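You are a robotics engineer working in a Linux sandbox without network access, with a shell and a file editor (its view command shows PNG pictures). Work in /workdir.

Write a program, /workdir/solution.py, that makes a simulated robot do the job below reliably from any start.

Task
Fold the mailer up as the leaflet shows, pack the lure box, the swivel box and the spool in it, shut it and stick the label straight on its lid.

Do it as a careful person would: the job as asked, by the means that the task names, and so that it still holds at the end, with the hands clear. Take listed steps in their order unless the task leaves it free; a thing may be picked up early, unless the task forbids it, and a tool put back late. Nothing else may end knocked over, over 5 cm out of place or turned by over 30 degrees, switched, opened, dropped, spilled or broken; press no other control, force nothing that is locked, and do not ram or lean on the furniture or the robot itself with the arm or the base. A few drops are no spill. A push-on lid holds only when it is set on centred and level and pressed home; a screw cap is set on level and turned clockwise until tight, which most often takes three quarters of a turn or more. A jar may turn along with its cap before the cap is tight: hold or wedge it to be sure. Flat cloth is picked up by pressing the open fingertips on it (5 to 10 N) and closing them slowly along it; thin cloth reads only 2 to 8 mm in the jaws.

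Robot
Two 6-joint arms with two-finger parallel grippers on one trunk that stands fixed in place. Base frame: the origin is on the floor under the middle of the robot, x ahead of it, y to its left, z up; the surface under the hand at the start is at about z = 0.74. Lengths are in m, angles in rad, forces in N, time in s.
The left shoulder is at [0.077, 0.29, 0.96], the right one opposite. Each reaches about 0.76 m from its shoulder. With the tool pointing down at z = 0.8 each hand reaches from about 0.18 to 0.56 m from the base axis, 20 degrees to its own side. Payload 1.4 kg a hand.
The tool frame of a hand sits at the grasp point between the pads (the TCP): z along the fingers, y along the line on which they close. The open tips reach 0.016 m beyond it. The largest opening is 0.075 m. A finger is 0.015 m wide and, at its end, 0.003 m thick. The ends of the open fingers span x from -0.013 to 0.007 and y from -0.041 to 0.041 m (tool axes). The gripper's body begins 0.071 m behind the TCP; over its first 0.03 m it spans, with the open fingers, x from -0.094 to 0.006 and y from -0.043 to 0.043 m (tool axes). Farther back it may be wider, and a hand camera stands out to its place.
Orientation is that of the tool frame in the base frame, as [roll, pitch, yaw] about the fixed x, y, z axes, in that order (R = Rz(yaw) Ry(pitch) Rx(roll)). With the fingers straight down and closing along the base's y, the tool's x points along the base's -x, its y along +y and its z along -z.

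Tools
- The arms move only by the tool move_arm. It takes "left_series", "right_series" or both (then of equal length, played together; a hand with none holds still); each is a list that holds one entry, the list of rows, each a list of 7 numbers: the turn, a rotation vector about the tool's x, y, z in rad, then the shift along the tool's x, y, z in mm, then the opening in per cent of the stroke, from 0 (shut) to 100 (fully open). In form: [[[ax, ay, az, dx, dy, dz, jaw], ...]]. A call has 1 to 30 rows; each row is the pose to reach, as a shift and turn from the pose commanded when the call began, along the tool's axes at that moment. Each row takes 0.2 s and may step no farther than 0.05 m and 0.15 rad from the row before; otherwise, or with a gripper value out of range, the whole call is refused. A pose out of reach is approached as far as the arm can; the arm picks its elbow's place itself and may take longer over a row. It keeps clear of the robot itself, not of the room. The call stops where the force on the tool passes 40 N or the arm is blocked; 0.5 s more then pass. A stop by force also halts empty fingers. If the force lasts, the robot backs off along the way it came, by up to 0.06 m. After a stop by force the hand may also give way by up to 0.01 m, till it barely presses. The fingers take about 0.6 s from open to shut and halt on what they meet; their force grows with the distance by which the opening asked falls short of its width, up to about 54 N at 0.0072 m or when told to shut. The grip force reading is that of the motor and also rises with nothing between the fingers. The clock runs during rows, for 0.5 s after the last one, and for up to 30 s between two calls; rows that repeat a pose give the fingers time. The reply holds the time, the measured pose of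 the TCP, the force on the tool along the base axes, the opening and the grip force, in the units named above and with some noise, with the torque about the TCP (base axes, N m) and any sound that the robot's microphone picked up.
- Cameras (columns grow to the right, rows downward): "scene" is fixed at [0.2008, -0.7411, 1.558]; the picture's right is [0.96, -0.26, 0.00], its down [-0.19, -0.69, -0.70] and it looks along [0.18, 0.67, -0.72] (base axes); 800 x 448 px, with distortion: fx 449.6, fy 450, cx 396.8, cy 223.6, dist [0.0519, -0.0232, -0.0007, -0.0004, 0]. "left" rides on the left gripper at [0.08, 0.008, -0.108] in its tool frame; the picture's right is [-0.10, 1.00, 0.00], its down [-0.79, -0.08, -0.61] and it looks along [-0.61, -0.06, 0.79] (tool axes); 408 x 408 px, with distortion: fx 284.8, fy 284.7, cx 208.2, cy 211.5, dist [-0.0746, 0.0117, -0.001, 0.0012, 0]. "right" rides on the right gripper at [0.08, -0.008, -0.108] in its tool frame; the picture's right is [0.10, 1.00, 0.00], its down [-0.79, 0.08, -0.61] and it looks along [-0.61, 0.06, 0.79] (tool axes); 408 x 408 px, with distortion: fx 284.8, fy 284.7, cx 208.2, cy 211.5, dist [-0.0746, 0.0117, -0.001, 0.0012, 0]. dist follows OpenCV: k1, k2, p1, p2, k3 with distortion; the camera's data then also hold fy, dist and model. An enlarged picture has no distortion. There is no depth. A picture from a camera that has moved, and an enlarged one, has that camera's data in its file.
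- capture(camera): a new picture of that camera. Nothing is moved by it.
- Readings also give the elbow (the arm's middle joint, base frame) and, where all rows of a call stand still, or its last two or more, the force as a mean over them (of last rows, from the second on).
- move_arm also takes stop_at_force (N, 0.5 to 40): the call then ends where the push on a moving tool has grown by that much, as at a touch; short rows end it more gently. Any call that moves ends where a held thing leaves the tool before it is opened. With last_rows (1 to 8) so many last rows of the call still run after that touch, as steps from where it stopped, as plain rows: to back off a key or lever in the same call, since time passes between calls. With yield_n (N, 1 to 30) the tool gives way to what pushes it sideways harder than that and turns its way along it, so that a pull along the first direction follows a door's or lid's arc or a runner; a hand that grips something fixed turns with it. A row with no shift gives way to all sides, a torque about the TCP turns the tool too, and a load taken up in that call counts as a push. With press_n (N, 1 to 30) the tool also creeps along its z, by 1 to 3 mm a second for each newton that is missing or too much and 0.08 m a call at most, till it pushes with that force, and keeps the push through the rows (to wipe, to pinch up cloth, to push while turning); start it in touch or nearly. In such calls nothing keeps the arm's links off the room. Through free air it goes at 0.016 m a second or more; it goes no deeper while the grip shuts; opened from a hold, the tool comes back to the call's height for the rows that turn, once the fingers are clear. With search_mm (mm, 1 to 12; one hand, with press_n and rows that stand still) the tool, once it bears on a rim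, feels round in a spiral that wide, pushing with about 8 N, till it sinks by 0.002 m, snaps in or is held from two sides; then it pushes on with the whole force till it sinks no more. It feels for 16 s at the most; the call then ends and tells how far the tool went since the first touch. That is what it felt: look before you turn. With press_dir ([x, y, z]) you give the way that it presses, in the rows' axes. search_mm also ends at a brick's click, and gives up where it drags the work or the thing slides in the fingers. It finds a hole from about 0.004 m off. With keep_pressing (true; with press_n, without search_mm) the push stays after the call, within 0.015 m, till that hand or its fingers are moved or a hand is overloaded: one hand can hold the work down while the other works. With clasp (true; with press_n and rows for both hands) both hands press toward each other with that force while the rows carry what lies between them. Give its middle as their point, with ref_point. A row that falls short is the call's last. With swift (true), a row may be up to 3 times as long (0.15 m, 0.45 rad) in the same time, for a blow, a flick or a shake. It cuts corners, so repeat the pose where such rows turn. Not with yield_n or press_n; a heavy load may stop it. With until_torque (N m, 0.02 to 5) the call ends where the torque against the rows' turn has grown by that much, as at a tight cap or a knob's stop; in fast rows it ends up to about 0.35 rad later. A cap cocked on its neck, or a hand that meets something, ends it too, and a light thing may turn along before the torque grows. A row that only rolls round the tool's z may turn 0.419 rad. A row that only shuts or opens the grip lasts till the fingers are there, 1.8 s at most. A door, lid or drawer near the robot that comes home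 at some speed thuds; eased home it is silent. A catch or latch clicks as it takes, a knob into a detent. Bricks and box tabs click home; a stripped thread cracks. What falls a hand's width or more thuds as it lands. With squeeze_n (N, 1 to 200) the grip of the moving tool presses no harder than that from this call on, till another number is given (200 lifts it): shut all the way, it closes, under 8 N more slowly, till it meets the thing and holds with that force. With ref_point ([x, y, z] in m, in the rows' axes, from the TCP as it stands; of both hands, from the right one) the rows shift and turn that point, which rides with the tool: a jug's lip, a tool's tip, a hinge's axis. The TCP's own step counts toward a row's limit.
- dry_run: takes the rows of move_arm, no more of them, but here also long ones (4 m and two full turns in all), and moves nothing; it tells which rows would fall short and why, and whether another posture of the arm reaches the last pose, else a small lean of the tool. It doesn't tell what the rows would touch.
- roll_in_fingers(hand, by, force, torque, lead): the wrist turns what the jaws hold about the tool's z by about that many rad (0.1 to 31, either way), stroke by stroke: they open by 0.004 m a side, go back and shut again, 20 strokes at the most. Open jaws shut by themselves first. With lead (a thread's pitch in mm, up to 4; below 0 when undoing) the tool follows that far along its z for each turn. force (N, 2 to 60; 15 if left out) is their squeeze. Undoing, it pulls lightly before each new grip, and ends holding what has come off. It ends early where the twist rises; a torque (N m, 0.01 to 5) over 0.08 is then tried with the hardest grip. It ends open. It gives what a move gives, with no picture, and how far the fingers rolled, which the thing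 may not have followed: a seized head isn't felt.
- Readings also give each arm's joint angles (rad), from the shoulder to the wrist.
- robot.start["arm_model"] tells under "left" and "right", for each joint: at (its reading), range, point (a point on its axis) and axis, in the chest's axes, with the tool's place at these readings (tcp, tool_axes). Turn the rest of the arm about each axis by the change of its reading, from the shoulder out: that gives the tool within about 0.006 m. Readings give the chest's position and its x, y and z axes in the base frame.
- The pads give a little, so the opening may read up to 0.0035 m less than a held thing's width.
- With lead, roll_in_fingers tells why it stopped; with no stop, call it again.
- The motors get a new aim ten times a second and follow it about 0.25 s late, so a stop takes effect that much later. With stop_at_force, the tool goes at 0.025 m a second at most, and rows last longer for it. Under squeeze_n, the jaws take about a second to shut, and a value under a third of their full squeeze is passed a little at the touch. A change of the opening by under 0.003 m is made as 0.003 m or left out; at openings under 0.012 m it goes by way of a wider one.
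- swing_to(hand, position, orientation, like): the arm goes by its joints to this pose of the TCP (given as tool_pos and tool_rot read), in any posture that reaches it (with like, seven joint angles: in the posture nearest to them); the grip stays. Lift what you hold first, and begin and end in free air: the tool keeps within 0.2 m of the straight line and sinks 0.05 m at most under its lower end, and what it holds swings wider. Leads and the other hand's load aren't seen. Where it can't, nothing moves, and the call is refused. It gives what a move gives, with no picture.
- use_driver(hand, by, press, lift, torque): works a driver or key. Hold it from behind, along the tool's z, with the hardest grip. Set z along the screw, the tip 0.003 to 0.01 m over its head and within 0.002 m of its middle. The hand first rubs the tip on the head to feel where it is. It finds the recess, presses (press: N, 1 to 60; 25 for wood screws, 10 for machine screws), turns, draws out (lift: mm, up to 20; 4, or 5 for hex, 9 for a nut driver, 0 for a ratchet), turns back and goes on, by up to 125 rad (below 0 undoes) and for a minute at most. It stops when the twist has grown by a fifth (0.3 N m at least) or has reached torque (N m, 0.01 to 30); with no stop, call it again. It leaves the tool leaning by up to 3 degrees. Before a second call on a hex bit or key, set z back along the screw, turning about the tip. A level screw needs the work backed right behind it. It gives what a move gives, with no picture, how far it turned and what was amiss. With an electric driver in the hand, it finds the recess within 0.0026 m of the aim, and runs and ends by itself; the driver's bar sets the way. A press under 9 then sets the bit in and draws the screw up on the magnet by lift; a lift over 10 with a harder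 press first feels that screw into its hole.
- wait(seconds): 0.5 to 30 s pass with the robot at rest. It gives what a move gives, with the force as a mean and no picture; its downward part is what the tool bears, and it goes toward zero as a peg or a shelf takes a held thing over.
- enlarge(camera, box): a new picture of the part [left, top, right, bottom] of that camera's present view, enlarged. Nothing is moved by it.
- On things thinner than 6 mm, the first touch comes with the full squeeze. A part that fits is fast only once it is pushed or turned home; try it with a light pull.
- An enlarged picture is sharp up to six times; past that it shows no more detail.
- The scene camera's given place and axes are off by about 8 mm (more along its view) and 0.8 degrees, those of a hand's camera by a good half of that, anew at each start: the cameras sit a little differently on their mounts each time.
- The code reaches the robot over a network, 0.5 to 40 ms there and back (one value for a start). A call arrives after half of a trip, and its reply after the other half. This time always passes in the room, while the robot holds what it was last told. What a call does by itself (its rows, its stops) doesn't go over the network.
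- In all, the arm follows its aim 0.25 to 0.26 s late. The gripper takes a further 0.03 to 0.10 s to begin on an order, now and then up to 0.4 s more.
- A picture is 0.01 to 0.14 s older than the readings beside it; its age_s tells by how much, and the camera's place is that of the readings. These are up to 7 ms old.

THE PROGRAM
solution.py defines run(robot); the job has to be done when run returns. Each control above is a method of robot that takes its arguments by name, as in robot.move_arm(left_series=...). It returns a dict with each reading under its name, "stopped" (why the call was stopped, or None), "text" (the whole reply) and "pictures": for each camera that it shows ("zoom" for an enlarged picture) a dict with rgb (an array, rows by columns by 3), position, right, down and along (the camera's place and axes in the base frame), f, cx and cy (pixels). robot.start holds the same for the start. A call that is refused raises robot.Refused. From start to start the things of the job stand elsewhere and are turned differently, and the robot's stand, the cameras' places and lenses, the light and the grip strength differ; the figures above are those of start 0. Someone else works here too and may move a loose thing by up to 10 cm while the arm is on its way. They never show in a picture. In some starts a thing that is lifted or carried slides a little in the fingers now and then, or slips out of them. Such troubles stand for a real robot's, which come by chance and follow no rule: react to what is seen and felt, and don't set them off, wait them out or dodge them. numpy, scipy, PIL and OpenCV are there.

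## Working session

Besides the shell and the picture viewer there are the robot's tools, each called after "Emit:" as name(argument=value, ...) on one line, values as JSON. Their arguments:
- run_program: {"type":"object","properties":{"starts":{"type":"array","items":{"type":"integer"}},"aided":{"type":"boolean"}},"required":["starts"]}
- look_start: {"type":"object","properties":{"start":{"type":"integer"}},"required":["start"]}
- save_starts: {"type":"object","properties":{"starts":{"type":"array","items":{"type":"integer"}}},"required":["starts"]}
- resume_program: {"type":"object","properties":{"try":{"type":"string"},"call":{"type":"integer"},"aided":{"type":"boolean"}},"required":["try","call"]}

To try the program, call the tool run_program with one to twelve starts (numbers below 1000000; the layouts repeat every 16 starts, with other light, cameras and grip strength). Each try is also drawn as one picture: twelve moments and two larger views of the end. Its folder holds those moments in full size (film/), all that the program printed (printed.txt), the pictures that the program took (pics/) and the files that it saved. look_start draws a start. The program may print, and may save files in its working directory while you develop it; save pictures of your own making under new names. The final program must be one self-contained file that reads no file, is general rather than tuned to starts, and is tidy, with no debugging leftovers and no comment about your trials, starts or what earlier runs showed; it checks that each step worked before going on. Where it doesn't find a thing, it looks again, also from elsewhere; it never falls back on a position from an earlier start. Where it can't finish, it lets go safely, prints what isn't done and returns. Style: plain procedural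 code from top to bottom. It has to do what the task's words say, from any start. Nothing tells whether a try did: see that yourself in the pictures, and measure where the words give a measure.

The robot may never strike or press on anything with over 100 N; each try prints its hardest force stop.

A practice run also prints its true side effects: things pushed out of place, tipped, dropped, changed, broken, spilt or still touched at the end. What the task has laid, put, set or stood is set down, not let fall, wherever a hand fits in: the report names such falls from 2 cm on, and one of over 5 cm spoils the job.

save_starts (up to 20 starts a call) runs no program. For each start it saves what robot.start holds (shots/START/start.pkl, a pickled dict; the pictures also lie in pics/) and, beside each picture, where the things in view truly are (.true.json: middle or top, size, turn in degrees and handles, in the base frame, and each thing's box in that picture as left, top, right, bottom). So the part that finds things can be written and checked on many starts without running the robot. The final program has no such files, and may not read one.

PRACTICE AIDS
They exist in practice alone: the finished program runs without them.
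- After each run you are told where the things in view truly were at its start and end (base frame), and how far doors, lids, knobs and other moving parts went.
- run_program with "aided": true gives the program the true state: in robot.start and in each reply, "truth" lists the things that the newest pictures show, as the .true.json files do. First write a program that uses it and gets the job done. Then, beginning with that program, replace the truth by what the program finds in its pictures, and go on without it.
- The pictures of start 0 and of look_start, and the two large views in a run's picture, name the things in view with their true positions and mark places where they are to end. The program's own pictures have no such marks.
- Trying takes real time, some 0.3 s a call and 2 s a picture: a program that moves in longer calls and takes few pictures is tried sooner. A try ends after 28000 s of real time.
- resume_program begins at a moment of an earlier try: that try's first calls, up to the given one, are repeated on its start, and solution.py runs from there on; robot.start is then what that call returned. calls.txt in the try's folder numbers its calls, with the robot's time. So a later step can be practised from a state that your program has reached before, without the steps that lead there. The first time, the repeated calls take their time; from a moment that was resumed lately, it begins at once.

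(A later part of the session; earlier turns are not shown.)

```bash
cd /workdir; cat src/70_shut.py; cat src/80_main.py
```

```text
# ---------------------------------------------------------------- shutting the mailer

# Folding a wing: the front fingertip's place (x, y) and the opening, from row to row.
WING = [(0, 126, 60, 0), (3, 126, 48, 0), (6, 123, 32, 0), (9, 114, 17, 17), (12, 100, 6, 45), (15, 85, 2, 52),
        (18, 70, 4, 48), (21, 56, 12, 39), (24, 46, 22, 28), (27, 39, 31, 19), (29, 37, 34, 16)]


def on_wing(h, x, y, width):
    return at(h, [x, y + width / 2, 120], 180, 62)


def fold_wing(h):
    """Sweep the wing round and squeeze it flat against the lid, so that it springs back to a right angle."""
    T = on_wing(h, 126, 64, 0)
    travel(h, shifted(T, along(h, [0.05, 0, 0.01])), jaw=0)
    go(h, T)
    for first in (0, 12):
        rows = np.r_[first:30, 29, 29, 27:11:-2]
        path = [ramp(t, *WING) for t in rows]
        forces = [swing(0, EX, np.degrees(np.arctan2(50 - y, x - 82)), 0, ramp(t, (2, 0), (5, 3), (19, 3), (26, 0)), -EY)
                  for t, (x, y, _) in zip(range(first, 30), path)]
        follow(h, [on_wing(h, *p) for p in path], forces + [np.zeros(3)], [p[2] / 0.75 for p in path], rest=0)
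        go(h, on_wing(h, 112, 0, 54), jaw=72)
        see('wing', h); print(miss(h), S['reply'][h+'_grip_width'])


def tuck_pinch(h, angle):
    return on('tuck', {'back': 90, 'lid': angle / 12, 'tuck': angle}, at(h, [45, 246, 1.5], 225, 90, -90))


def on_side_wall():
    return at('right', [89, -30, 78], 120, 55, -90)


def bend_tuck(h):
    """Pinch the tuck flap and bend it forward."""
    T = tuck_pinch(h, 0)
    travel(h, backed(T, 65), jaw=50)
    go(h, T, rest=1)
    go(h, T, jaw=0, rest=3)
    see('pinched', h); print(miss(h), S['reply'][h+'_grip_width'])
    top = max(t for t in range(60, 84, 2) if t == 60 or room(h, tuck_pinch(h, t)) > 0.06)
    follow(h, [tuck_pinch(h, t) for t in np.linspace(0, top, 17)], np.linspace([0, 0, 0], [0, 1.5, 0], 4))
    see('tuck', h); snap('tuck'); print(top, miss(h))
    follow(h, [tuck_pinch(h, t) for t in np.linspace(top, 42, 6)], [0, 0, 0])
    go(h, S['aim'][h], jaw=40, rest=3)
    go(h, backed(S['aim'][h], 70))


def astride(h, lid, tuck, lean):
    """The pose and the opening (mm) with the near fingertip on the tuck flap and the far one on or behind the lid."""
    angles = {'back': 90, 'lid': lid, 'tuck': tuck}
    near = 1000 * put(panel('tuck', angles), [0.015, 0.2124 + ramp(lid, (20, 0.044), (55, 0.04)), -0.001])
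    face, across = panel('lid', angles), swing(0, EY, lean, 1)
    width = max((1000 * face[:3, 3] - near) @ face[:3, 2] / (across @ face[:3, 2]), ramp(tuck, (75, 70), (112, 35)))
    return at(h, near + across * width / 2, 90, lean, 90, 25), width


def on_lid(h, lid, lean, width, radius):
    """The pose with the far fingertip on the lid, `radius` from its hinge."""
    spot = 1000 * put(panel('lid', {'back': 90, 'lid': lid}), [0.015, 0.1205 + radius / 1000, -0.001])
    return at(h, spot - swing(0, EY, lean, width / 2), 90, lean, 90, 25)


def tuck_in(h, lid, tuck):
    """Curl the tuck flap under the lid, lower it behind the front wall, and push the lid down after it."""
    held = min(lid, 36)
    knots = [(0, lid, tuck - 8, 10, 0, 0), (2, lid + 1, tuck, 10, 0, 0), (6, max(lid, 8), max(tuck + 8, 55), 10, 0.6, 3),
             (10, max(lid - 6, 7), max(tuck + 18, 75), 10, 2.4, 6), (15, max(held, 7), 100, 10, 2.4, 5.5),
             (19, max(held, 10), 121, 12, 1.2, 4.7), (25, 40, 124, 19, 0.1, 4.8), (30, 62, 124, 26, -0.2, 5.5)]
    path = [ramp(t, *knots) for t in range(31)]
    poses, widths = zip(*[astride(h, *p[:3]) for p in path])
    travel(h, raised(poses[0], 40), jaw=widths[0] / 0.75)
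    go(h, poses[0])
    follow(h, poses, [[0, p[3], -p[4]] for p in path], np.array(widths) / 0.75, rest=0)
    see('in'); print(miss(h), S['reply'][h+'_grip_width'])
    pull = 0.2
    for _ in range(3):
        if miss(h)[1] > -2:
            pull = min(pull + min((miss(h)[1] + 5) / 8, 1.3), 3.2)
            follow(h, poses[-1:] * 3, [0, -pull, -5.5])
            see('pulled'); print(pull, miss(h))
    # The near finger stays on the tuck flap till the lid is so level that the far one no longer slides down it.
    knots = [(0, 62, 26, widths[-1], pull, 5.5), (4, 72, 12, 44, pull, 9), (6, 74, 10, 44, pull, 9), (10, 84, 0, 47, 0.5 + pull / 2, 10),
             (12, 84, 0, 48, 0.5 + pull / 2, 10), (15, 88, 0, 75, pull / 2, 11), (17, 93, 4, 75, 0, 12)]
    path = [ramp(t, *knots) for t in range(1, 20)]
    follow(h, [on_lid(h, *p[:3], 48) for p in path], [[0, -p[3], -p[4]] for p in path], [p[2] / 0.75 for p in path], rest=0)
    see('down'); print(miss(h))
    let_go(h, 50)


def press_lid(h):
    angles = np.arange(53, 94, 4)
    travel(h, raised(on_lid(h, 50, 16, 75, 62), 40), jaw=100)
    go(h, on_lid(h, 50, 16, 75, 62), step=0.012)
    follow(h, [on_lid(h, a, 16, 75, 62) for a in angles], [-ramp(a, (53, 2), (62, 7), (92, 12)) * UP for a in angles], 100, rest=2)
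    see('down'); snap('down'); print(miss(h))
    let_go(h, 50)


def shutting_poses():
    h = 'left'
    poses = [backed(tuck_pinch(h, 0), 65), tuck_pinch(h, 0), tuck_pinch(h, 75), raised(astride(h, 6, 25, 10)[0], 40),
             astride(h, 10, 120, 12)[0], on_lid(h, 92, 8, 75, 46)]
    T = label_pinch(S['box'] @ LABEL_SPOT, 14, 40)
    return [(h, P, 80) for P in poses] + [('right', P, 20) for P in (T, raised(T, 80), backed(T, 40), on_side_wall())]


def fold_wings():
    for h, holder, pinch in (('right', 'left', DEEP), ('left', 'right', SHALLOW)):
        wing = ('wing', -SIDE[h])
        if S['angles'].get(wing, 0) > 60 and holder == 'left':
            continue
        look(holder, 'back', doubt=1.5)
        take_front_wall(holder, 90, 0, pinch)
        turn_front_wall(holder, 90)
        shift_mailer(holder, [(h, on_wing(h, *p), 50) for p in ((176, 64, 0), (100, 6, 45), (37, 34, 16), (70, 4, 48))]
                     + [(h, fork(h, 90, 0, 96, -21, 55), 55)], (-96, -84, -72))
        look(h, 'back')
        for _ in range(3):
            fold_wing(h)
            look(h, 'back', guesses=({wing: 92}, {wing: 10}))
            if S['angles'][wing] > 60:
                break
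        else:
            raise Failed('a wing does not stay folded')
        travel(h, aside(h))
        if holder == 'right':
            mark('W')
            shift_mailer(holder, shutting_poses(), (-80, -68, -56))
        release_front_wall(holder)


def prebend_tuck():
    """One hand holds the mailer down while the other gives the tuck flap its first bend."""
    S['angles'].update(back=90, lid=2, tuck=0)
    look('right', 'lid', doubt=1.5)
    travel('right', raised(backed(on_side_wall(), 30), 25), jaw=0)
    hold('right', on_side_wall(), 12)
    see('held'); print(miss('right'))
    for _ in range(3):
        look('left', 'lid', 'tuck')
        if S['angles']['tuck'] > 22:
            stand_aside('right')
            return
        bend_tuck('left')
        S['angles'].update(lid=6, tuck=33)
    raise Failed('the tuck flap does not stay bent')


def shut_lid():
    h = 'left'
    states = [dict(lid=lid, tuck=tuck) for lid, tuck in ((6, 35), (25, 70), (50, 56), (55, 110), (72, 98), (90, 90))]
    for _ in range(4):
        lid, tuck = look(h, 'lid', 'tuck', doubt=1.5, guesses=states)
        if lid > 84:
            S['angles'].update(lid=90, tuck=90)
            return
        if lid > 44 and lid + tuck > 145:
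            press_lid(h)
        else:
            need(lid < 42, 'the tuck flap lies outside the front wall')
            tuck_in(h, lid, tuck)
    raise Failed('the lid is not shut')


# ---------------------------------------------------------------- the job

def pack_items():
    for name in ITEMS:
        if name in S['place']:
            pack(name)
    travel('left', aside('left'))


def retire():
    """Stop pressing, open the fingers, and draw both hands back."""
    for h in HANDS:
        move(h, S['aim'][h], push=np.zeros(3), rest=1)
    for h in HANDS:
        grip(h, max(S['jaw'][h], 45), squeeze_n=200)
        if S['aim'][h][2, 3] < TABLE + 0.15:
            move(h, raised(backed(S['aim'][h], 55), 30))
        play({h: arc(h, S['aim'][h], parked(h))})


def attempt(step, tries):
    """Do a step; if it fails, draw the hands back and begin it again. Returns None, or why it could not be done."""
    for left in reversed(range(tries)):
        try:
            step()
            return None
        except (Failed, S['robot'].Refused) as cause:
            if not left:
                return cause
            attempt(retire, 1)


def run(robot):
    steps = [('find the things and make room', lambda: make_ready(calibrate()), 2), ('fold the mailer up', fold_up, 1),
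             ('pack the lure box, the swivel box and the spool', pack_items, 2), ("fold the lid's wings", fold_wings, 2),
             ('bend the tuck flap', prebend_tuck, 2), ('shut the lid', shut_lid, 2), ('stick the label on', stick_label, 1),
             ('see that the lid is still shut', shut_lid, 1)]
    begin(robot)
    for done, (_, step, tries) in enumerate(steps):
        cause = attempt(step, tries)
        if cause:
            print(f'Gave up: {cause}. Not done: ' + '; '.join(name for name, _, _ in steps[done:]) + '.')
            break
    cause = attempt(retire, 1)
    if cause:
        print(f'The hands could not be drawn back: {cause}')
```

```bash
cd /workdir; cat src/40_model.py; cat src/52_look.py; cat dev/e40.py; cat dev/mk.sh
```

```text
# ---------------------------------------------------------------- the mailer as hinged panels
# Sides are -1 (the mailer's left) and 1. A crease is (parent panel, distance from the origin, outward direction).

CREASES = {'front': ('floor', 0.0475, (0, -1, 0)), 'back': ('floor', 0.0475, (0, 1, 0)),
           'lid': ('back', 0.1205, (0, 1, 0)), 'tuck': ('lid', 0.2124, (0, 1, 0))}
for s in (-1, 1):
    CREASES.update({('front ear', s): ('front', 0.0898, (s, 0, 0)), ('back ear', s): ('back', 0.0898, (s, 0, 0)),
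                    ('outer', s): ('floor', 0.0932, (s, 0, 0)), ('top', s): (('outer', s), 0.1664, (s, 0, 0)),
                    ('inner', s): (('top', s), 0.1731, (s, 0, 0)), ('wing', s): ('lid', 0.082, (s, 0, 0))})


def slab(*corners):
    return np.array([(x, y, z) for x, y in corners for z in (0, 1000 * CARD)]) / 1000


SLABS = {'floor': block((-93.2, 93.2), (-47.5, 47.5), (0, 3)), 'front': block((-90, 90), (-120.5, -47.5), (0, 3)),
         'back': block((-90, 90), (47.5, 120.5), (0, 3)), 'lid': block((-82.5, 82.5), (120.5, 212.4), (0, 3)),
         'tuck': slab(*[(s * x, y) for s in (-1, 1) for x, y in ((77.4, 212.4), (77.4, 262), (71, 274), (58, 280))])}
for s in (-1, 1):
    EAR = slab((89.8, 51), (133.2, 52), (133.2, 102.5), (108.6, 117.3), (89.8, 118.7)) * [s, 1, 1]
    SLABS.update({('back ear', s): EAR, ('front ear', s): EAR * [1, -1, 1],
                  ('outer', s): block((93.2 * s, 166.4 * s), (-49, 49), (0, 3)),
                  ('top', s): block((166.4 * s, 173.1 * s), (-44.7, 44.7), (0, 3)),
                  ('inner', s): slab((173.1, -44.7), (244.2, -41.7), (244.2, 41.7), (173.1, 44.7)) * [s, 1, 1],
                  ('wing', s): slab((82, 122), (103, 127.8), (123.4, 139.9), (146, 163), (146, 183.5), (82, 206.3)) * [s, 1, 1]})


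def panel(name, angles):
    """The move that takes a panel from the flat blank to its place at these crease angles (degrees)."""
    if name == 'floor':
        return np.eye(4)
    parent, distance, outward = CREASES[name]
    pivot = distance * np.array(outward) + [0, 0, CARD / 2]
    R = cv2.Rodrigues(np.cross(outward, UP) * np.radians(angles.get(name, 0)))[0]
    return panel(parent, angles) @ frame(pivot - R @ pivot, R)


# ---------------------------------------------------------------- looking

def view(h, target, headings, leans, distance, up=0.3):
    """A picture of the target, from the first of these directions (degrees) that the arm reaches with ease."""
    poses = [view_pose(h, target, heading, lean, 0, distance, up) for heading in headings for lean in leans]
    T = max(poses, key=lambda T: min(reach(h, T), clearance(hand_points(T)).min(), 0.025))
    play({h: arc(h, S['aim'][h], T) + [T]}, {h: 100}, {h: np.zeros(3)})
    S['picture'] = picture(h)
    return S['picture']


def bearing(h, p):
    """The direction (degrees) and the distance in which a point lies from the arm's foot."""
    away = np.asarray(p)[:2] - [0.06, 0.3 * SIDE[h]]
    return np.degrees(np.arctan2(away[1], away[0])), np.linalg.norm(away)


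def seek(h, name, z=TABLE, near=None):
    """Find a thing: first near a pose, then all over this hand's half of the table."""
    if near is not None:
        heading, distance = bearing(h, near[:3, 3])
        for swing_by, away in ((0, 0.27), (-25, 0.36)):
            pic = view(h, near[:3, 3], heading + SIDE[h] * (swing_by + np.array([0, -25, -50])),
                       ramp(distance, (0.45, 0), (0.65, 25)) + np.array([0, 12, -12, 24]), away)
            T = find_best([pic], name, z)
            if T is not None:
                return T
    T = find_best(survey(h), name, z)
    for x, y in product((0.16, 0.32), (0.5, 0.32, 0.14)):
        if T is None:
            p = [S['front edge'] + x, y * SIDE[h], z]
            T = find_best([view(h, p, bearing(h, p)[0] + np.array([0, 20, -20]), (5, 18, 30), 0.36)], name, z)
    need(T is not None, f'the {name} was not found')
    return T


def mailer_solids(M, angles):
    """The panels in the room. While the mailer is tipped up, it lies on its back wall."""
    base = M @ inv(panel('back', angles)) if S['tipped'] else M
    return [put(base @ panel(name, angles), corners) for name, corners in SLABS.items()]


def fit_mailer(pic, free, doubt, guesses):
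    """Set the mailer's place and the free crease angles from a picture, beginning with the best of the guesses.
    False if the picture doesn't match."""
    card = card_in(pic)
    evidence = (2 * card - 1) * (pic['hidden'] == 0)
    spread = np.r_[0.01 * doubt, 0.01 * doubt, 0.05 * doubt, [20] * len(free)]

    def state(v, guess):
        return S['box'] @ flat(*v[:3], 0), {**S['angles'], **guess, **dict(zip(free, v[3:]))}

    def climb(guess):
        v = start = np.r_[0, 0, 0, [{**S['angles'], **guess}.get(name, 0) for name in free]]
        best = -np.inf
        for scale in (2, 1, 1, 1, 0.5, 0.5, 0.5, 0.25, 0.25, 0.12, 0.12):
            for step in np.vstack([0 * spread, np.diag(spread), -np.diag(spread)]) * scale:
                inside = shade(pic, mailer_solids(*state(v + step, guess))) > 0
                score = evidence[inside].sum() - 15 * np.sum(((v + step - start) / spread) ** 2)
                if score > best:
                    v, best = v + step, score
        return best, v, guess

    _, v, guess = max(map(climb, guesses), key=lambda found: found[0])
    v, share = fit_shape(pic, card, lambda v: mailer_solids(*state(v, guess)), v, spread, (7, 4, 3))
    report_fit(pic, (*free, *(k for k in guess if k not in free)), state(v, guess), share)
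    if share > 0.65:
        S['box'], S['angles'] = state(v, guess)
    return share > 0.65


def look(h, *free, doubt=1, guesses=({},), offset=0):
    """Look at the mailer from this hand's side, and measure its place and these crease angles."""
    corners = np.vstack(mailer_solids(S['box'], S['angles']))
    target = (corners.min(0) + corners.max(0)) / 2 + offset
    lean = ramp(target[2] - TABLE, (0.05, 15), (0.11, 35))
    springy = tuple(name for name in ('front', 'back', 'lid', ('wing', -1), ('wing', 1)) if S['angles'] and name not in free)
    for attempt, turned in enumerate(((160, 145, 130), (125, 110, 140), (185, 170, 155), (160, 145, 130))):
        headings = (np.degrees(yaw_of(S['box'])) + 90 if S['angles'] else 0) - SIDE[h] * (np.array(turned) - 90)
        pic = view(h, target, headings, (lean, lean + 10, lean - 12), 0.42)
        if fit_mailer(pic, free, doubt, guesses) or attempt and fit_mailer(pic, free + springy, doubt, guesses):
            return [S['angles'][name] for name in free]
        moved = None if S['angles'] else find_blank([pic], np.radians(np.arange(0, 360, 5)))
        if moved is not None:
            S['box'], target = moved, put(moved, [0, 0.08, 0])
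        doubt += 1.5
    raise Failed('the mailer does not look as it should')
def run(robot): stages(robot)
#!/bin/bash
cd /workdir; cat src/[1-8]*.py dev/dbg.py "$@" > solution.py; python3 -m pyflakes solution.py 2>/dev/null | grep -v "imported but\|redefinition" ; python3 -c "import ast;ast.parse(open('solution.py').read())"; date
```

```bash
cd /workdir; cat src/50_moves.py; cat src/10_arm.py; cat dev/dbg.py
```

```text
# ---------------------------------------------------------------- moves in the mailer's frame (mm, degrees, N)
# A move is written for the right hand on the mailer's right side, and mirrored for the left hand.

EX, EY = np.array([1.0, 0, 0]), np.array([0, 1.0, 0])


def mirror(h, v):
    return np.asarray(v, float) * [-SIDE[h], 1, 1]


def at(h, p, heading, lean, roll=0, tilt=0, finger=0):
    """Like pointing(); tilt leans the fingers on to the left of the heading.
    The point that comes to p lies `finger` mm from the middle, along the line on which they close."""
    s = -SIDE[h]
    heading, lean, tilt, roll = np.radians([90 + s * (heading - 90), lean, s * tilt, s * roll])
    R = turn(2, heading) @ turn(1, -lean) @ turn(0, tilt) @ turn(2, roll) @ np.diag([-1.0, 1, -1])
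    return S['box'] @ frame(mirror(h, p) / 1000, R) @ frame([0, -s * finger / 1000, 0])


def on(name, angles, T):
    """A pose on the flat blank, carried along with a panel as that is folded."""
    return S['box'] @ panel(name, angles) @ inv(S['box']) @ T


def along(h, force):
    return mirror(h, force) @ S['box'][:3, :3].T


def miss(h):
    """How far the fingertips are from their aim."""
    return mirror(h, 1000 * (hand(h)[:3, 3] - S['aim'][h][:3, 3]) @ S['box'][:3, :3])


def raised(T, mm):
    return shifted(T, UP * mm / 1000)


def backed(T, mm):
    return T @ frame([0, 0, -mm / 1000])


def ramp(t, *knots):
    """Straight lines through the knots (t, value, value, ...)."""
    knots = np.array(knots, float)
    return np.squeeze([np.interp(t, knots[:, 0], column) for column in knots[:, 1:].T])


def swing(hinge, out, angle, radius, off=0, inward=UP):
    """A point of a flap that lies along `out` when flat: `radius` from its hinge, `off` to its inner side."""
    c, s = np.cos(np.radians(angle)), np.sin(np.radians(angle))
    return np.asarray(hinge) + (radius * c - off * s) * out + (radius * s + off * c) * inward


def need(done, what='a move was cut short'):
    if not done:
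        raise Failed(what)


def go(h, *stops, **options):
    need(move(h, *stops, **options))


def follow(h, poses, forces=None, jaw=None, rest=1, **options):
    need(play({h: list(poses) + [poses[-1]] * rest}, None if jaw is None else {h: jaw},
              None if forces is None else {h: along(h, forces)}, **options))


def travel(h, *stops, jaw=None):
    """Go through free air, from stop to stop."""
    follow(h, [T for A, B in zip((S['aim'][h],) + stops, stops) for T in arc(h, A, B)], jaw=jaw, rest=0)


def aside(h):
    """Out of the other hand's way, above the mailer's flaps."""
    x, y = S['box'][:2, 3]
    return pointing([x - 0.07, y + 0.26 * SIDE[h], 0.9], -12 * SIDE[h], 5)


def hold(h, T, force=18):
    """Come down with shut fingers and keep pressing."""
    go(h, raised(T, 25), raised(T, 13), raised(T, 8), raised(T, 4), T, jaw=0)
    need(any(move(h, T, push=-share * force * UP, rest=2) for share in (1, 0.8, 0.6)))


def let_go(h, mm=30):
    go(h, S['aim'][h], push=np.zeros(3), rest=1)
    go(h, raised(S['aim'][h], mm))


def stand_aside(h):
    let_go(h, 45)
    travel(h, aside(h))
import re
from itertools import product

import cv2
import numpy as np
from scipy.optimize import least_squares
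from scipy.spatial.transform import Rotation as Rot

TABLE = 0.74
HANDS = ('left', 'right')
SIDE = {'left': 1, 'right': -1}
OTHER = {'left': 'right', 'right': 'left'}
UP = np.array([0, 0, 1.0])

S = {}      # what the program knows so far: readings, calibration, places


class Failed(Exception):
    """A step did not work and cannot be put right."""


# ---------------------------------------------------------------- poses

def unit(v):
    return np.asarray(v, float) / np.linalg.norm(v)


def turn(axis, angle):
    """Rotation matrix about x, y or z (0, 1, 2); angle in rad."""
    c, s = np.cos(angle), np.sin(angle)
    i, j = (axis + 1) % 3, (axis + 2) % 3
    R = np.eye(3)
    R[i, i], R[i, j], R[j, i], R[j, j] = c, -s, s, c
    return R


def frame(p=(0, 0, 0), R=np.eye(3)):
    T = np.eye(4)
    T[:3, :3], T[:3, 3] = R, p
    return T


def small(v):
    """The pose of a rotation vector followed by a shift."""
    return frame(v[3:6], cv2.Rodrigues(np.array(v[:3], float))[0])


def flat(x, y, yaw, z=TABLE):
    return frame([x, y, z], turn(2, yaw))


def inv(T):
    return frame(-T[:3, :3].T @ T[:3, 3], T[:3, :3].T)


def put(T, X):
    return np.asarray(X) @ T[:3, :3].T + T[:3, 3]


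def shifted(T, d):
    return frame(T[:3, 3] + d, T[:3, :3])


def rotvec(R):
    return Rot.from_matrix(R[:3, :3]).as_rotvec()


def yaw_of(T):
    return np.arctan2(T[1, 0], T[0, 0])


def wrap(a, period=2 * np.pi):
    return (a + period / 2) % period - period / 2


# ---------------------------------------------------------------- arms
# A hand's pose is that of its fingertips' middle, with the tool's axes.

TO_TIP = frame([0, 0, 0.016])
WRIST_TO_TIP = np.array([0.044, 0, 0.1823])
TOOL_AT_ZERO = np.array([[0, 0, 1.0], [0, 1, 0], [-1, 0, 0]])
LIMITS = np.array([[-2.5, 2.5], [-1.536, 2.059], [0.45, 3.054], [-1.536, 1.536], [0.035, 3.107], [-2.059, 2.059]])
PLAY = np.radians(0.1)
STIFFNESS = np.array([80, 80, 80, 12, 12, 12.0])     # N m per rad
MOST_GIVE = 0.122       # an arm that stays much farther behind its order counts as blocked
# The corners of the open gripper and of its camera.
HULL = np.array([[x, s * y, z] for s in (-1, 1) for x, y, z in [
    (0.006, 0.041, 0), (-0.006, 0.041, 0), (0.008, 0.06, -0.086), (-0.097, 0.06, -0.076),
    (-0.1, 0.045, -0.126), (0.1, 0.025, -0.116), (0.1, 0.025, -0.146)]])


def forward(h, q):
    s = SIDE[h]
    R = turn(2, -s * q[0])
    p = np.array([0.06, 0.3 * s, 0.96]) + R @ [0.02, 0, 0]
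    for angle, link in ((q[1], [0, 0, 0.264]), (q[2] - np.pi / 2, [0.245, 0, 0.06]), (q[3], [0.074, 0, 0])):
        R = R @ turn(1, angle)
        p = p + R @ link
    R = R @ turn(2, s * (q[4] - np.pi / 2)) @ turn(0, -s * q[5]) @ TOOL_AT_ZERO
    return frame(p + R @ WRIST_TO_TIP, R)


def joints_for(h, T):
    """The joint angles for a pose; beyond its reach the elbow comes out stretched."""
    s = SIDE[h]
    w = T[:3, 3] - T[:3, :3] @ WRIST_TO_TIP - [0.06, 0.3 * s, 0.96]
    swing = np.arctan2(w[1], w[0])
    M = turn(2, -swing) @ T[:3, :3] @ TOOL_AT_ZERO.T
    pitch = wrap(np.arctan2(-M[2, 0], M[0, 0]) - np.pi / 2) + np.pi / 2
    x, z = np.hypot(w[0], w[1]) - 0.02 - 0.074 * np.cos(pitch), w[2] + 0.074 * np.sin(pitch)
    upper, fore = 0.264, np.hypot(0.245, 0.06)
    bend = np.arccos(np.clip((x * x + z * z - upper ** 2 - fore ** 2) / (2 * upper * fore), -1, 1))
    shoulder = np.arctan2(x, z) - np.arctan2(fore * np.sin(bend), upper + fore * np.cos(bend))
    elbow = bend + np.arctan2(0.06, 0.245)
    return np.array([-s * swing, shoulder, elbow, pitch - shoulder - elbow + np.pi / 2,
                     np.pi / 2 + s * np.arcsin(np.clip(M[1, 0], -1, 1)), -s * np.arctan2(-M[1, 2], M[1, 1])])


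def room(h, T):
    """How far (rad) the tightest joint is from its end at this pose."""
    q = joints_for(h, T) - S['offset'][h]
    return min((q - LIMITS[:, 0]).min(), (LIMITS[:, 1] - q).min())


def wrist_motor(h, T):
    """The middle of the motor that stands out from the wrist."""
    q = joints_for(h, T)
    return put(T, -WRIST_TO_TIP) + turn(2, -SIDE[h] * q[0]) @ turn(1, q[1:4].sum() - np.pi / 2) @ [0, 0, 0.07]


def read_pose(h):
    r = S['reply']
    return frame(r[h + '_tool_pos'], Rot.from_euler('xyz', r[h + '_tool_rot']).as_matrix()) @ TO_TIP


def hand(h):
    """Where the hand truly is, by its calibrated readings."""
    return forward(h, joints_for(h, read_pose(h)) + S['offset'][h] - PLAY * S['way'][h])


def note(reply):
    for h in HANDS:
        moved = np.delete(np.array(reply[h + '_joint angles']) - S['reply'][h + '_joint angles'], 2)
        S['way'][h] = np.clip(S['way'][h] + moved / 0.004, -1, 1)
    S['reply'] = reply
    S['clicks'] += 'click' in reply['text']


def trailing(q, sense):
    """How far the joints' friction holds them behind their orders when they turn in these senses."""
    pitch = q[1] + q[2] + q[3] - np.pi / 2
    load = 8.85 * np.sin(q[1]) + 4.82 + 0.87 * np.cos(pitch)
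    friction = [0.41, 0.38 + 0.1 * load, 0.89, 0.63 + 0.66 * abs(np.cos(pitch) * np.sin(q[4])),
                0.72 + 0.455 * abs(np.sin(pitch) * np.cos(q[4])), 0.65]
    return np.radians(sense * friction - [0, 0.02 * load, 0.12, 0.08, 0.06, 0])


def sag(h, q, force):
    """How far the joints give when the fingertips push with this force."""
    tip = forward(h, q)[:3, 3]
    levers = np.array([forward(h, q + 1e-4 * e)[:3, 3] - tip for e in np.eye(6)]) / 1e-4
    give = levers @ force / STIFFNESS
    return give * MOST_GIVE / max(np.linalg.norm(give @ levers), MOST_GIVE)


def orders_for(h, poses, push):
    """The joint orders that take the hand through the poses. The push is one to end with, or one for each pose."""
    if push.ndim == 1:
        push = np.linspace(S['push'][h], push, len(poses) + 1)[1:]
    orders, last, give = [], joints_for(h, S['aim'][h]), sag(h, joints_for(h, S['aim'][h]), S['push'][h])
    for k, T in enumerate(poses):
        q, force = joints_for(h, T), push[min(k, len(push) - 1)]
        before, give = give, sag(h, q, force) if force.any() else np.zeros(6)
        S['sense'][h] = np.clip(S['sense'][h] + (q - last + give - before) / 0.002, -1, 1)
        orders.append(q - S['offset'][h] + trailing(q, S['sense'][h]) + give)
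        last = q
    S['aim'][h], S['push'][h] = poses[-1], push[-1]
    return orders


def rows_needed(h, a, b):
    poses = [forward(h, a + (b - a) * k / 4) @ inv(TO_TIP) for k in range(5)]
    steps = [inv(A) @ B for A, B in zip(poses, poses[1:])]
    return int(4 * max(max(np.linalg.norm(D[:3, 3]) / 0.04, np.linalg.norm(rotvec(D)) / 0.135) for D in steps)) + 1


def row(T, opening):
    """The robot's row for a pose of the fingertips, given in the tool's frame."""
    D = T @ inv(TO_TIP)
    return [*map(float, rotvec(D)), *map(float, 1000 * D[:3, 3]), float(opening)]


def send(stops, **options):
    """Send the hands through a list of joint orders with openings. If that ends early, returns what is left."""
    rows, last = [], S['order']
    for stop in stops:
        n = max(rows_needed(h, last[h], q) for h, (q, _) in stop.items())
        rows += [{h: (last[h] + (q - last[h]) * i / n, opening) for h, (q, opening) in stop.items()} for i in range(1, n + 1)]
        last = {h: q for h, (q, _) in stop.items()}
    for first in range(0, len(rows), 30):
        series, part = {}, rows[first:first + 30]
        for h in last:
            start = TO_TIP @ inv(forward(h, S['order'][h]))
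            series[h + '_series'] = [[row(start @ forward(h, stop[h][0]), stop[h][1]) for stop in part]]
            S['order'][h] = part[-1][h][0]
        note(S['robot'].move_arm(**series, **options))
        if S['reply']['stopped']:
            number = re.search(r'row (\d+)', S['reply']['stopped'])
            return rows[first + (max(int(number[1]) - 2, 0) if number else 0):]
        number = re.search(r'out of reach.*?row (\d+)', S['reply']['text'])
        if number:
            return rows[first + int(number[1]):]
    return None


def play(paths, jaw=None, push=None, **options):
    """Run the hands through their lists of poses, a pose a row. False if that was cut short.
    A hand's opening (per cent) and push are one for all poses or one for each."""
    count = max(len(p) for p in paths.values())
    jaws = {h: np.ravel((jaw or {}).get(h, S['jaw'][h])).tolist() for h in paths}
    S['jaw'].update({h: j[-1] for h, j in jaws.items()})
    orders = {h: orders_for(h, (list(p) + [p[-1]] * count)[:count], np.array((push or {}).get(h, S['push'][h]), float))
              for h, p in paths.items()}
    stops = [{h: (orders[h][k], jaws[h][min(k, len(jaws[h]) - 1)]) for h in paths} for k in range(count)]
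    idle = {h: (S['order'][h], S['jaw'][h]) for h in HANDS if h not in paths}
    jolts = 0
    for attempt in range(8):
        stops = send(stops, **options)
        if stops is None:
            return True
        cause, short = S['reply']['stopped'] or '', re.search(r'short by ([\d.]+) m and ([\d.]+) rad', S['reply']['text'])
        for h in HANDS:     # an early end takes both hands' orders back
            sync(h)
        if idle:
            send([idle] * 2)
        # A row that is nearly reached, a jolt, or card that brushed past open fingers is no reason to give up.
        if not cause and short and float(short[1]) < 0.03 and float(short[2]) < 0.15:
            if not stops:
                return True
            stops = stops[min(attempt, 2, len(stops) - 1):]
        elif 'force' in cause and jolts < 2:
            jolts += 1
        elif 'left the tool' not in cause or not all(j for h, (_, j) in {**idle, **stops[0]}.items() if h + ' hand' in cause):
            break
    for h in paths:
        S['aim'][h], S['sense'][h], S['push'][h] = hand(h), np.zeros(6), np.zeros(3)
    return False


def reachable(paths):
    """Whether the robot finds that the hands can go through their lists of poses, clear of its own body."""
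    series = {}
    for h, poses in paths.items():
        start = TO_TIP @ inv(forward(h, S['order'][h]))
        series[h + '_series'] = [[row(start @ forward(h, joints_for(h, T) - S['offset'][h]), S['jaw'][h]) for T in poses]]
    try:
        return 'short' not in S['robot'].dry_run(**series)['text']
    except S['robot'].Refused:
        return False


def sync(h):
    """Make the hand's order, and our record of it, the place where it is."""
    T = read_pose(h) @ inv(TO_TIP)
    try:
        note(S['robot'].swing_to(hand=h, position=T[:3, 3].tolist(), like=list(S['reply'][h + '_joint angles']),
                                 orientation=Rot.from_matrix(T[:3, :3]).as_euler('xyz').tolist()))
    except S['robot'].Refused:
        pass
    S['order'][h] = joints_for(h, T @ TO_TIP)


def line(A, B, step=0.02, swing=0.09):
    """Poses on the straight way from A (left out) to B."""
    v, d = rotvec(inv(A) @ B), B[:3, 3] - A[:3, 3]
    n = int(max(1, np.ceil(np.linalg.norm(d) / step), np.ceil(np.linalg.norm(v) / swing)))
    return [frame(A[:3, 3] + d * k / n, A[:3, :3] @ cv2.Rodrigues(v * k / n)[0]) for k in range(1, n + 1)]


def lines(A, stops, step=0.02, swing=0.09):
    return [T for a, b in zip([A] + list(stops), stops) for T in line(a, b, step, swing)]


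def arc(h, A, B):
    """Poses on the way from A (left out) to B along which the joints turn evenly."""
    a, b = joints_for(h, A), joints_for(h, B)
    coarse = [forward(h, a + (b - a) * k / 8) for k in range(9)]
    n = 8 * max(max(np.linalg.norm(P[:3, 3] - Q[:3, 3]) / 0.024, np.linalg.norm(rotvec(inv(P) @ Q)) / 0.11)
                for P, Q in zip(coarse, coarse[1:]))
    n = int(max(n, np.abs(b - a).max() / 0.11)) + 1
    return [forward(h, a + (b - a) * k / n) for k in range(1, n + 1)]


def move(h, *stops, step=0.02, jaw=None, push=None, rest=0, **options):
    """Move one hand in straight lines through the stops."""
    path = lines(S['aim'][h], stops, step)
    return play({h: path + path[-1:] * rest}, None if jaw is None else {h: jaw},
                None if push is None else {h: push}, **options)


def grip(h, jaw, **options):
    """Set the opening (per cent) and return the width that is reached."""
    play({h: [S['aim'][h]] * 5}, {h: jaw}, **options)
    return S['reply'][h + '_grip_width']


def begin(robot):
    S.update(robot=robot, reply=robot.start, clicks=0)
    for key in ('offset', 'way', 'sense'):
        S[key] = {h: np.zeros(6) for h in HANDS}
    S['push'] = {h: np.zeros(3) for h in HANDS}
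    S['aim'] = {h: read_pose(h) for h in HANDS}
    S['order'] = {h: joints_for(h, read_pose(h)) for h in HANDS}
    S['jaw'] = {h: 100 for h in HANDS}
    S['mount'] = {h: MOUNT[h] for h in HANDS}
    S.update(grey={}, held={}, pinch={h: DEEP for h in HANDS}, angles={}, place={}, tipped=False)


def pointing(p, heading, lean, roll=0):
    """A hand at p, leaning its fingers by `lean` degrees from straight down toward `heading`.
    At roll 0 the fingers' straight edges and the camera are on the side it leans away from."""
    heading, lean, roll = np.radians([heading, lean, roll])
    return frame(p, turn(2, heading) @ turn(1, -lean) @ turn(2, roll) @ np.diag([-1.0, 1, -1]))


def parked(h):
    return pointing([0.25, 0.33 * SIDE[h], 0.95], 9 * SIDE[h], 0)


# ======================= development only
import signal, pickle, time, os, sys, json, traceback
np.set_printoptions(precision=1, suppress=True, linewidth=170)
LOG=[]; LIMIT=3300
class Spy:
    def __init__(s, robot, n=0): s.r=robot; s.start=robot.start; s.Refused=robot.Refused; s.n=n; s.truth={}; s.eat(robot.start)
    def eat(s,r):
        s.fresh=set()
        for t in r.get('truth',[]): s.truth[t['name']]=t; s.fresh.add(t['name'])
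    def __getattr__(s,name):
        def f(**k):
            r=getattr(s.r,name)(**k); s.n+=1; s.eat(r)
            LOG.append(dict(n=s.n,name=name,args={a:b for a,b in k.items() if 'series' not in a},r={a:b for a,b in r.items() if a!='pictures'},order={h:S['order'][h].copy() for h in HANDS},aim={h:S['aim'][h].copy() for h in HANDS},pics=r.get('pictures')))
            odd=[x for x in r['text'].split('\n') if 'reach' in x or 'sound' in x or 'heard' in x]
            if r.get('stopped') or odd: print('  !',s.n,r.get('stopped'),odd)
            return r
        return f
SHORT={'front wall':'F','back wall':'B','lid':'Lid','tuck flap':'Tuck'}
for a,b in (('left','l'),('right','r')):
    SHORT.update({a+' front ear':b+'fe',a+' back ear':b+'be',a+' outer wall':b+'O',a+' wall top':b+'T',a+' inner wall':b+'I',a+' lid wing':b+'W'})
def true_box():
    m=S['robot'].truth['mailer']; return flat(*m['centre'][:2],np.radians(m['yaw']))
def say(tag):
    R=S['robot']; m=R.truth.get('mailer')
    s=' '.join(f"{v}{'' if 'mailer '+k in R.fresh else '~'}={R.truth['mailer '+k]['now']:.0f}" for k,v in SHORT.items() if 'mailer '+k in R.truth and abs(R.truth['mailer '+k]['now'])>0.7 and v not in S.get('mute',()))
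    print(f"[{R.n}] {tag}:",(f"M({m['centre'][0]*1000:.0f},{m['centre'][1]*1000:.0f},{m['centre'][2]*1000:.0f},y{m['yaw']:.0f},t{m['tilt']})" if m else ''),s)
def lag(h): 
    M=S.get('box',np.eye(4)); return (M[:3,:3].T@(hand(h)[:3,3]-S['aim'][h][:3,3])*1000).round(1)
def peek(cam='scene'): return S['robot'].capture(camera=cam)['pictures'][cam]
def snap(name,r=0.17,c=None):
    if 'sc2' not in S: p=peek(); S['sc2']=dict(p,T=frame(p['position'],np.c_[p['right'],p['down'],p['along']]))
    p=S['sc2']; c=S['box'][:3,3]+[0,0,0.04] if c is None else c; u=project(p,c); w=r*p['f']/np.linalg.norm(c-p['T'][:3,3])
    z=S['robot'].enlarge(camera='scene',box=[int(b) for b in [max(0,u[0]-w*1.5),max(0,u[1]-w*.85),min(799,u[0]+w*1.5),min(447,u[1]+w*.85)]])['pictures']['zoom']
    cv2.imwrite(f"s{S['robot'].n:03d}_{name}.png",z['rgb'][...,::-1]); return z
def mark(name):
    pickle.dump(dict(n=S['robot'].n,truth=S['robot'].truth,S={k:v for k,v in S.items() if k!='robot'}),open(f'state_{name}.pkl','wb')); print('==',name,S['robot'].n,round(S['reply']['time']))
def resume(robot,path):
    d=pickle.load(open(path,'rb')); S.update(d['S']); S['robot']=Spy(robot,d['n']); S['robot'].truth={**d['truth'],**S['robot'].truth}
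def guarded(body,seconds):
    def ring(*a): raise TimeoutError('watchdog')
    signal.signal(signal.SIGALRM,ring); signal.alarm(seconds)
    try: body()
    except Exception: traceback.print_exc(file=sys.stdout)
    finally:
        signal.alarm(0); pickle.dump(LOG,open('log.pkl','wb'))
def force(h): return (S['box'][:3,:3].T@S['reply'][h+'_contact_force']).round(1)
KEYS={'front':'front wall','back':'back wall','lid':'lid','tuck':'tuck flap'}
for s_,n_ in ((-1,'left'),(1,'right')):
    KEYS.update({('front ear',s_):n_+' front ear',('back ear',s_):n_+' back ear',('outer',s_):n_+' outer wall',('top',s_):n_+' wall top',('inner',s_):n_+' inner wall',('wing',s_):n_+' lid wing'})
def true_angles():
    t=S['robot'].truth; return {k:t['mailer '+v]['now'] for k,v in KEYS.items() if 'mailer '+v in t}
def pt(name,p,a): return put(panel(name,a),np.array(p)/1000)*1000
def dry(paths):
    ser={}
    for h,p in paths.items():
        st=TO_TIP@inv(forward(h,S['order'][h])); 
        ser[h+'_series']=[[[*map(float,rotvec(D)),*map(float,1000*D[:3,3]),float(S['jaw'][h])] for D in [st@T@inv(TO_TIP) for T in p]]]
    return S['robot'].r.dry_run(**ser)['text']
def two(p,heading,lean,side,roll,off=(0,0,0)):
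    """lean toward heading, then lean by side (deg) toward heading+90"""
    R=turn(2,np.radians(heading))@turn(1,-np.radians(lean))@turn(0,np.radians(side))@turn(2,np.radians(roll))@np.diag([-1.0,1,-1])
    return S['box']@frame(np.array(p)/1000,R)@frame(-np.array(off)/1000)
def both(stops,step=0.02,rest=1,**k):
    paths={h:[] for h in stops}; cur={h:S['aim'][h] for h in stops}
    for i in range(len(next(iter(stops.values())))):
        n=max(len(line(cur[h],stops[h][i],step)) for h in stops)
        for h in stops:
            A,B=cur[h],stops[h][i]; v,d=rotvec(inv(A)@B),B[:3,3]-A[:3,3]
            paths[h]+=[frame(A[:3,3]+d*j/n,A[:3,:3]@cv2.Rodrigues(v*j/n)[0]) for j in range(1,n+1)]; cur[h]=B
    return play({h:p+p[-1:]*rest for h,p in paths.items()},**k)
def tbox():
    m=S['robot'].truth['mailer']; return shifted(true_box()@frame([0,0.0475*(np.cos(np.radians(m['tilt']))-1),0]),[-0.0015,-0.0035,0])
def rebox(): peek(); S['box']=tbox()
def see(tag,cam='scene',box=False):
    peek(cam); say(tag); a=true_angles()
    if box: S['box']=tbox()
    return a
def rel(h,name):
    T=inv(tbox()@panel(name,true_angles()))@hand(h); print('   tip',h[0],'on',name,T[:3,3]*1000,'z',T[:3,2].round(2)*100,'w',S['reply'][h+'_grip_width'])
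def report_fit(pic,free,state,share):
    R=S['robot']
    if not hasattr(R,'n'): return
    M,ang=state; t=true_angles(); out=''
    if 'mailer' in R.truth and 'C' in S:
        d=inv(M)@S['C']@true_flat(); out=f"err({d[0,3]*1000:.0f},{d[1,3]*1000:.0f},{np.degrees(yaw_of(d)):.1f})"
    print(f"  [{R.n}] look {pic['camera'][0]} {share:.2f} M({M[0,3]*1000:.0f},{M[1,3]*1000:.0f},{np.degrees(yaw_of(M)):.0f})",out,' '.join(f"{SHORT[KEYS[k]]}={ang[k]:.0f}/{t.get(k,-99):.0f}" for k in free))
    im=cv2.resize(pic['rgb'],None,fx=1.5,fy=1.5)[...,::-1].copy()
    for X in mailer_solids(M,ang): cv2.polylines(im,[cv2.convexHull(np.int32(8*(1.5*project(pic,X)+.25)))],True,(255,0,0),1,cv2.LINE_AA,3)
    cv2.imwrite(f'look{R.n:03d}.jpg',im)
    pickle.dump((dict(pic),free,{k:S[k] for k in ('box','angles','tipped')},t),open(f'look{R.n:03d}.pkl','wb'))
def true_flat():
    m=S['robot'].truth['mailer']; return true_box()@frame([0,0.0475*(np.cos(np.radians(m['tilt']))-1)*bool(S.get('tipped')),0])
def draw(name,pic,solids):
    if not hasattr(S['robot'],'n'): return
    im=cv2.resize(pic['rgb'],None,fx=3,fy=3)[...,::-1].copy()
    for X in solids: cv2.polylines(im,[cv2.convexHull(np.int32(8*(3*project(pic,X)+1)))],True,(255,0,0),1,cv2.LINE_AA,3)
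    u=np.clip(np.int32(3*project(pic,np.vstack(solids)).mean(0)),200,1020); cv2.imwrite(f"s{S['robot'].n:03d}_{name}.jpg",im[u[1]-200:u[1]+200,u[0]-200:u[0]+200])
def snap2(name,h):
    p=picture(h); cv2.imwrite(f"s{S['robot'].n:03d}_{name}.jpg",p['rgb'][...,::-1])
def stages(robot,first=None,last=None,path=None):
    def cal():
        S['overview']=calibrate()
        if 'mailer' in S['robot'].truth: S['C']=S['box']@inv(true_box())
    def ready(): make_ready(S.pop('overview'))
    def end():
        retire()
        snap('end'); say('end'); print({k:(v['centre'],v.get('yaw'),v.get('tilt')) for k,v in S['robot'].truth.items() if k in ITEMS+('label','mailer')})
    steps=[('cal',cal),('ready',ready),('fold',fold_up),('pack',pack_items),('wings',fold_wings),('T',prebend_tuck),('shut',shut_lid),('label',stick_label),('still',shut_lid),('end',end)]
    names=[n for n,_ in steps]
    def body():
        resume(robot,path) if path else begin(Spy(robot))
        for n,f in steps[names.index(first or 'cal'):names.index(last or 'end')+1]:
            try: f()
            except Failed as e:
                print('FAILED',n,e,[f'{x.name}:{x.lineno}' for x in traceback.extract_tb(e.__traceback__)[1:]]); snap('fail'); snap2('fail','left'); snap2('fail','right'); say('fail'); retire(); return
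            mark(n)
    out=sys.stdout; sys.stdout=open('out.txt','w',buffering=1); t0=time.time()
    try: guarded(body,LIMIT)
    finally: sys.stdout=out
    L=open('out.txt').read().split('\n'); print(round(time.time()-t0),'s;',' | '.join([l for l in L if l.startswith('==')][-1:]+[l[:230] for l in L if 'FAILED' in l or 'Error' in l]))
```

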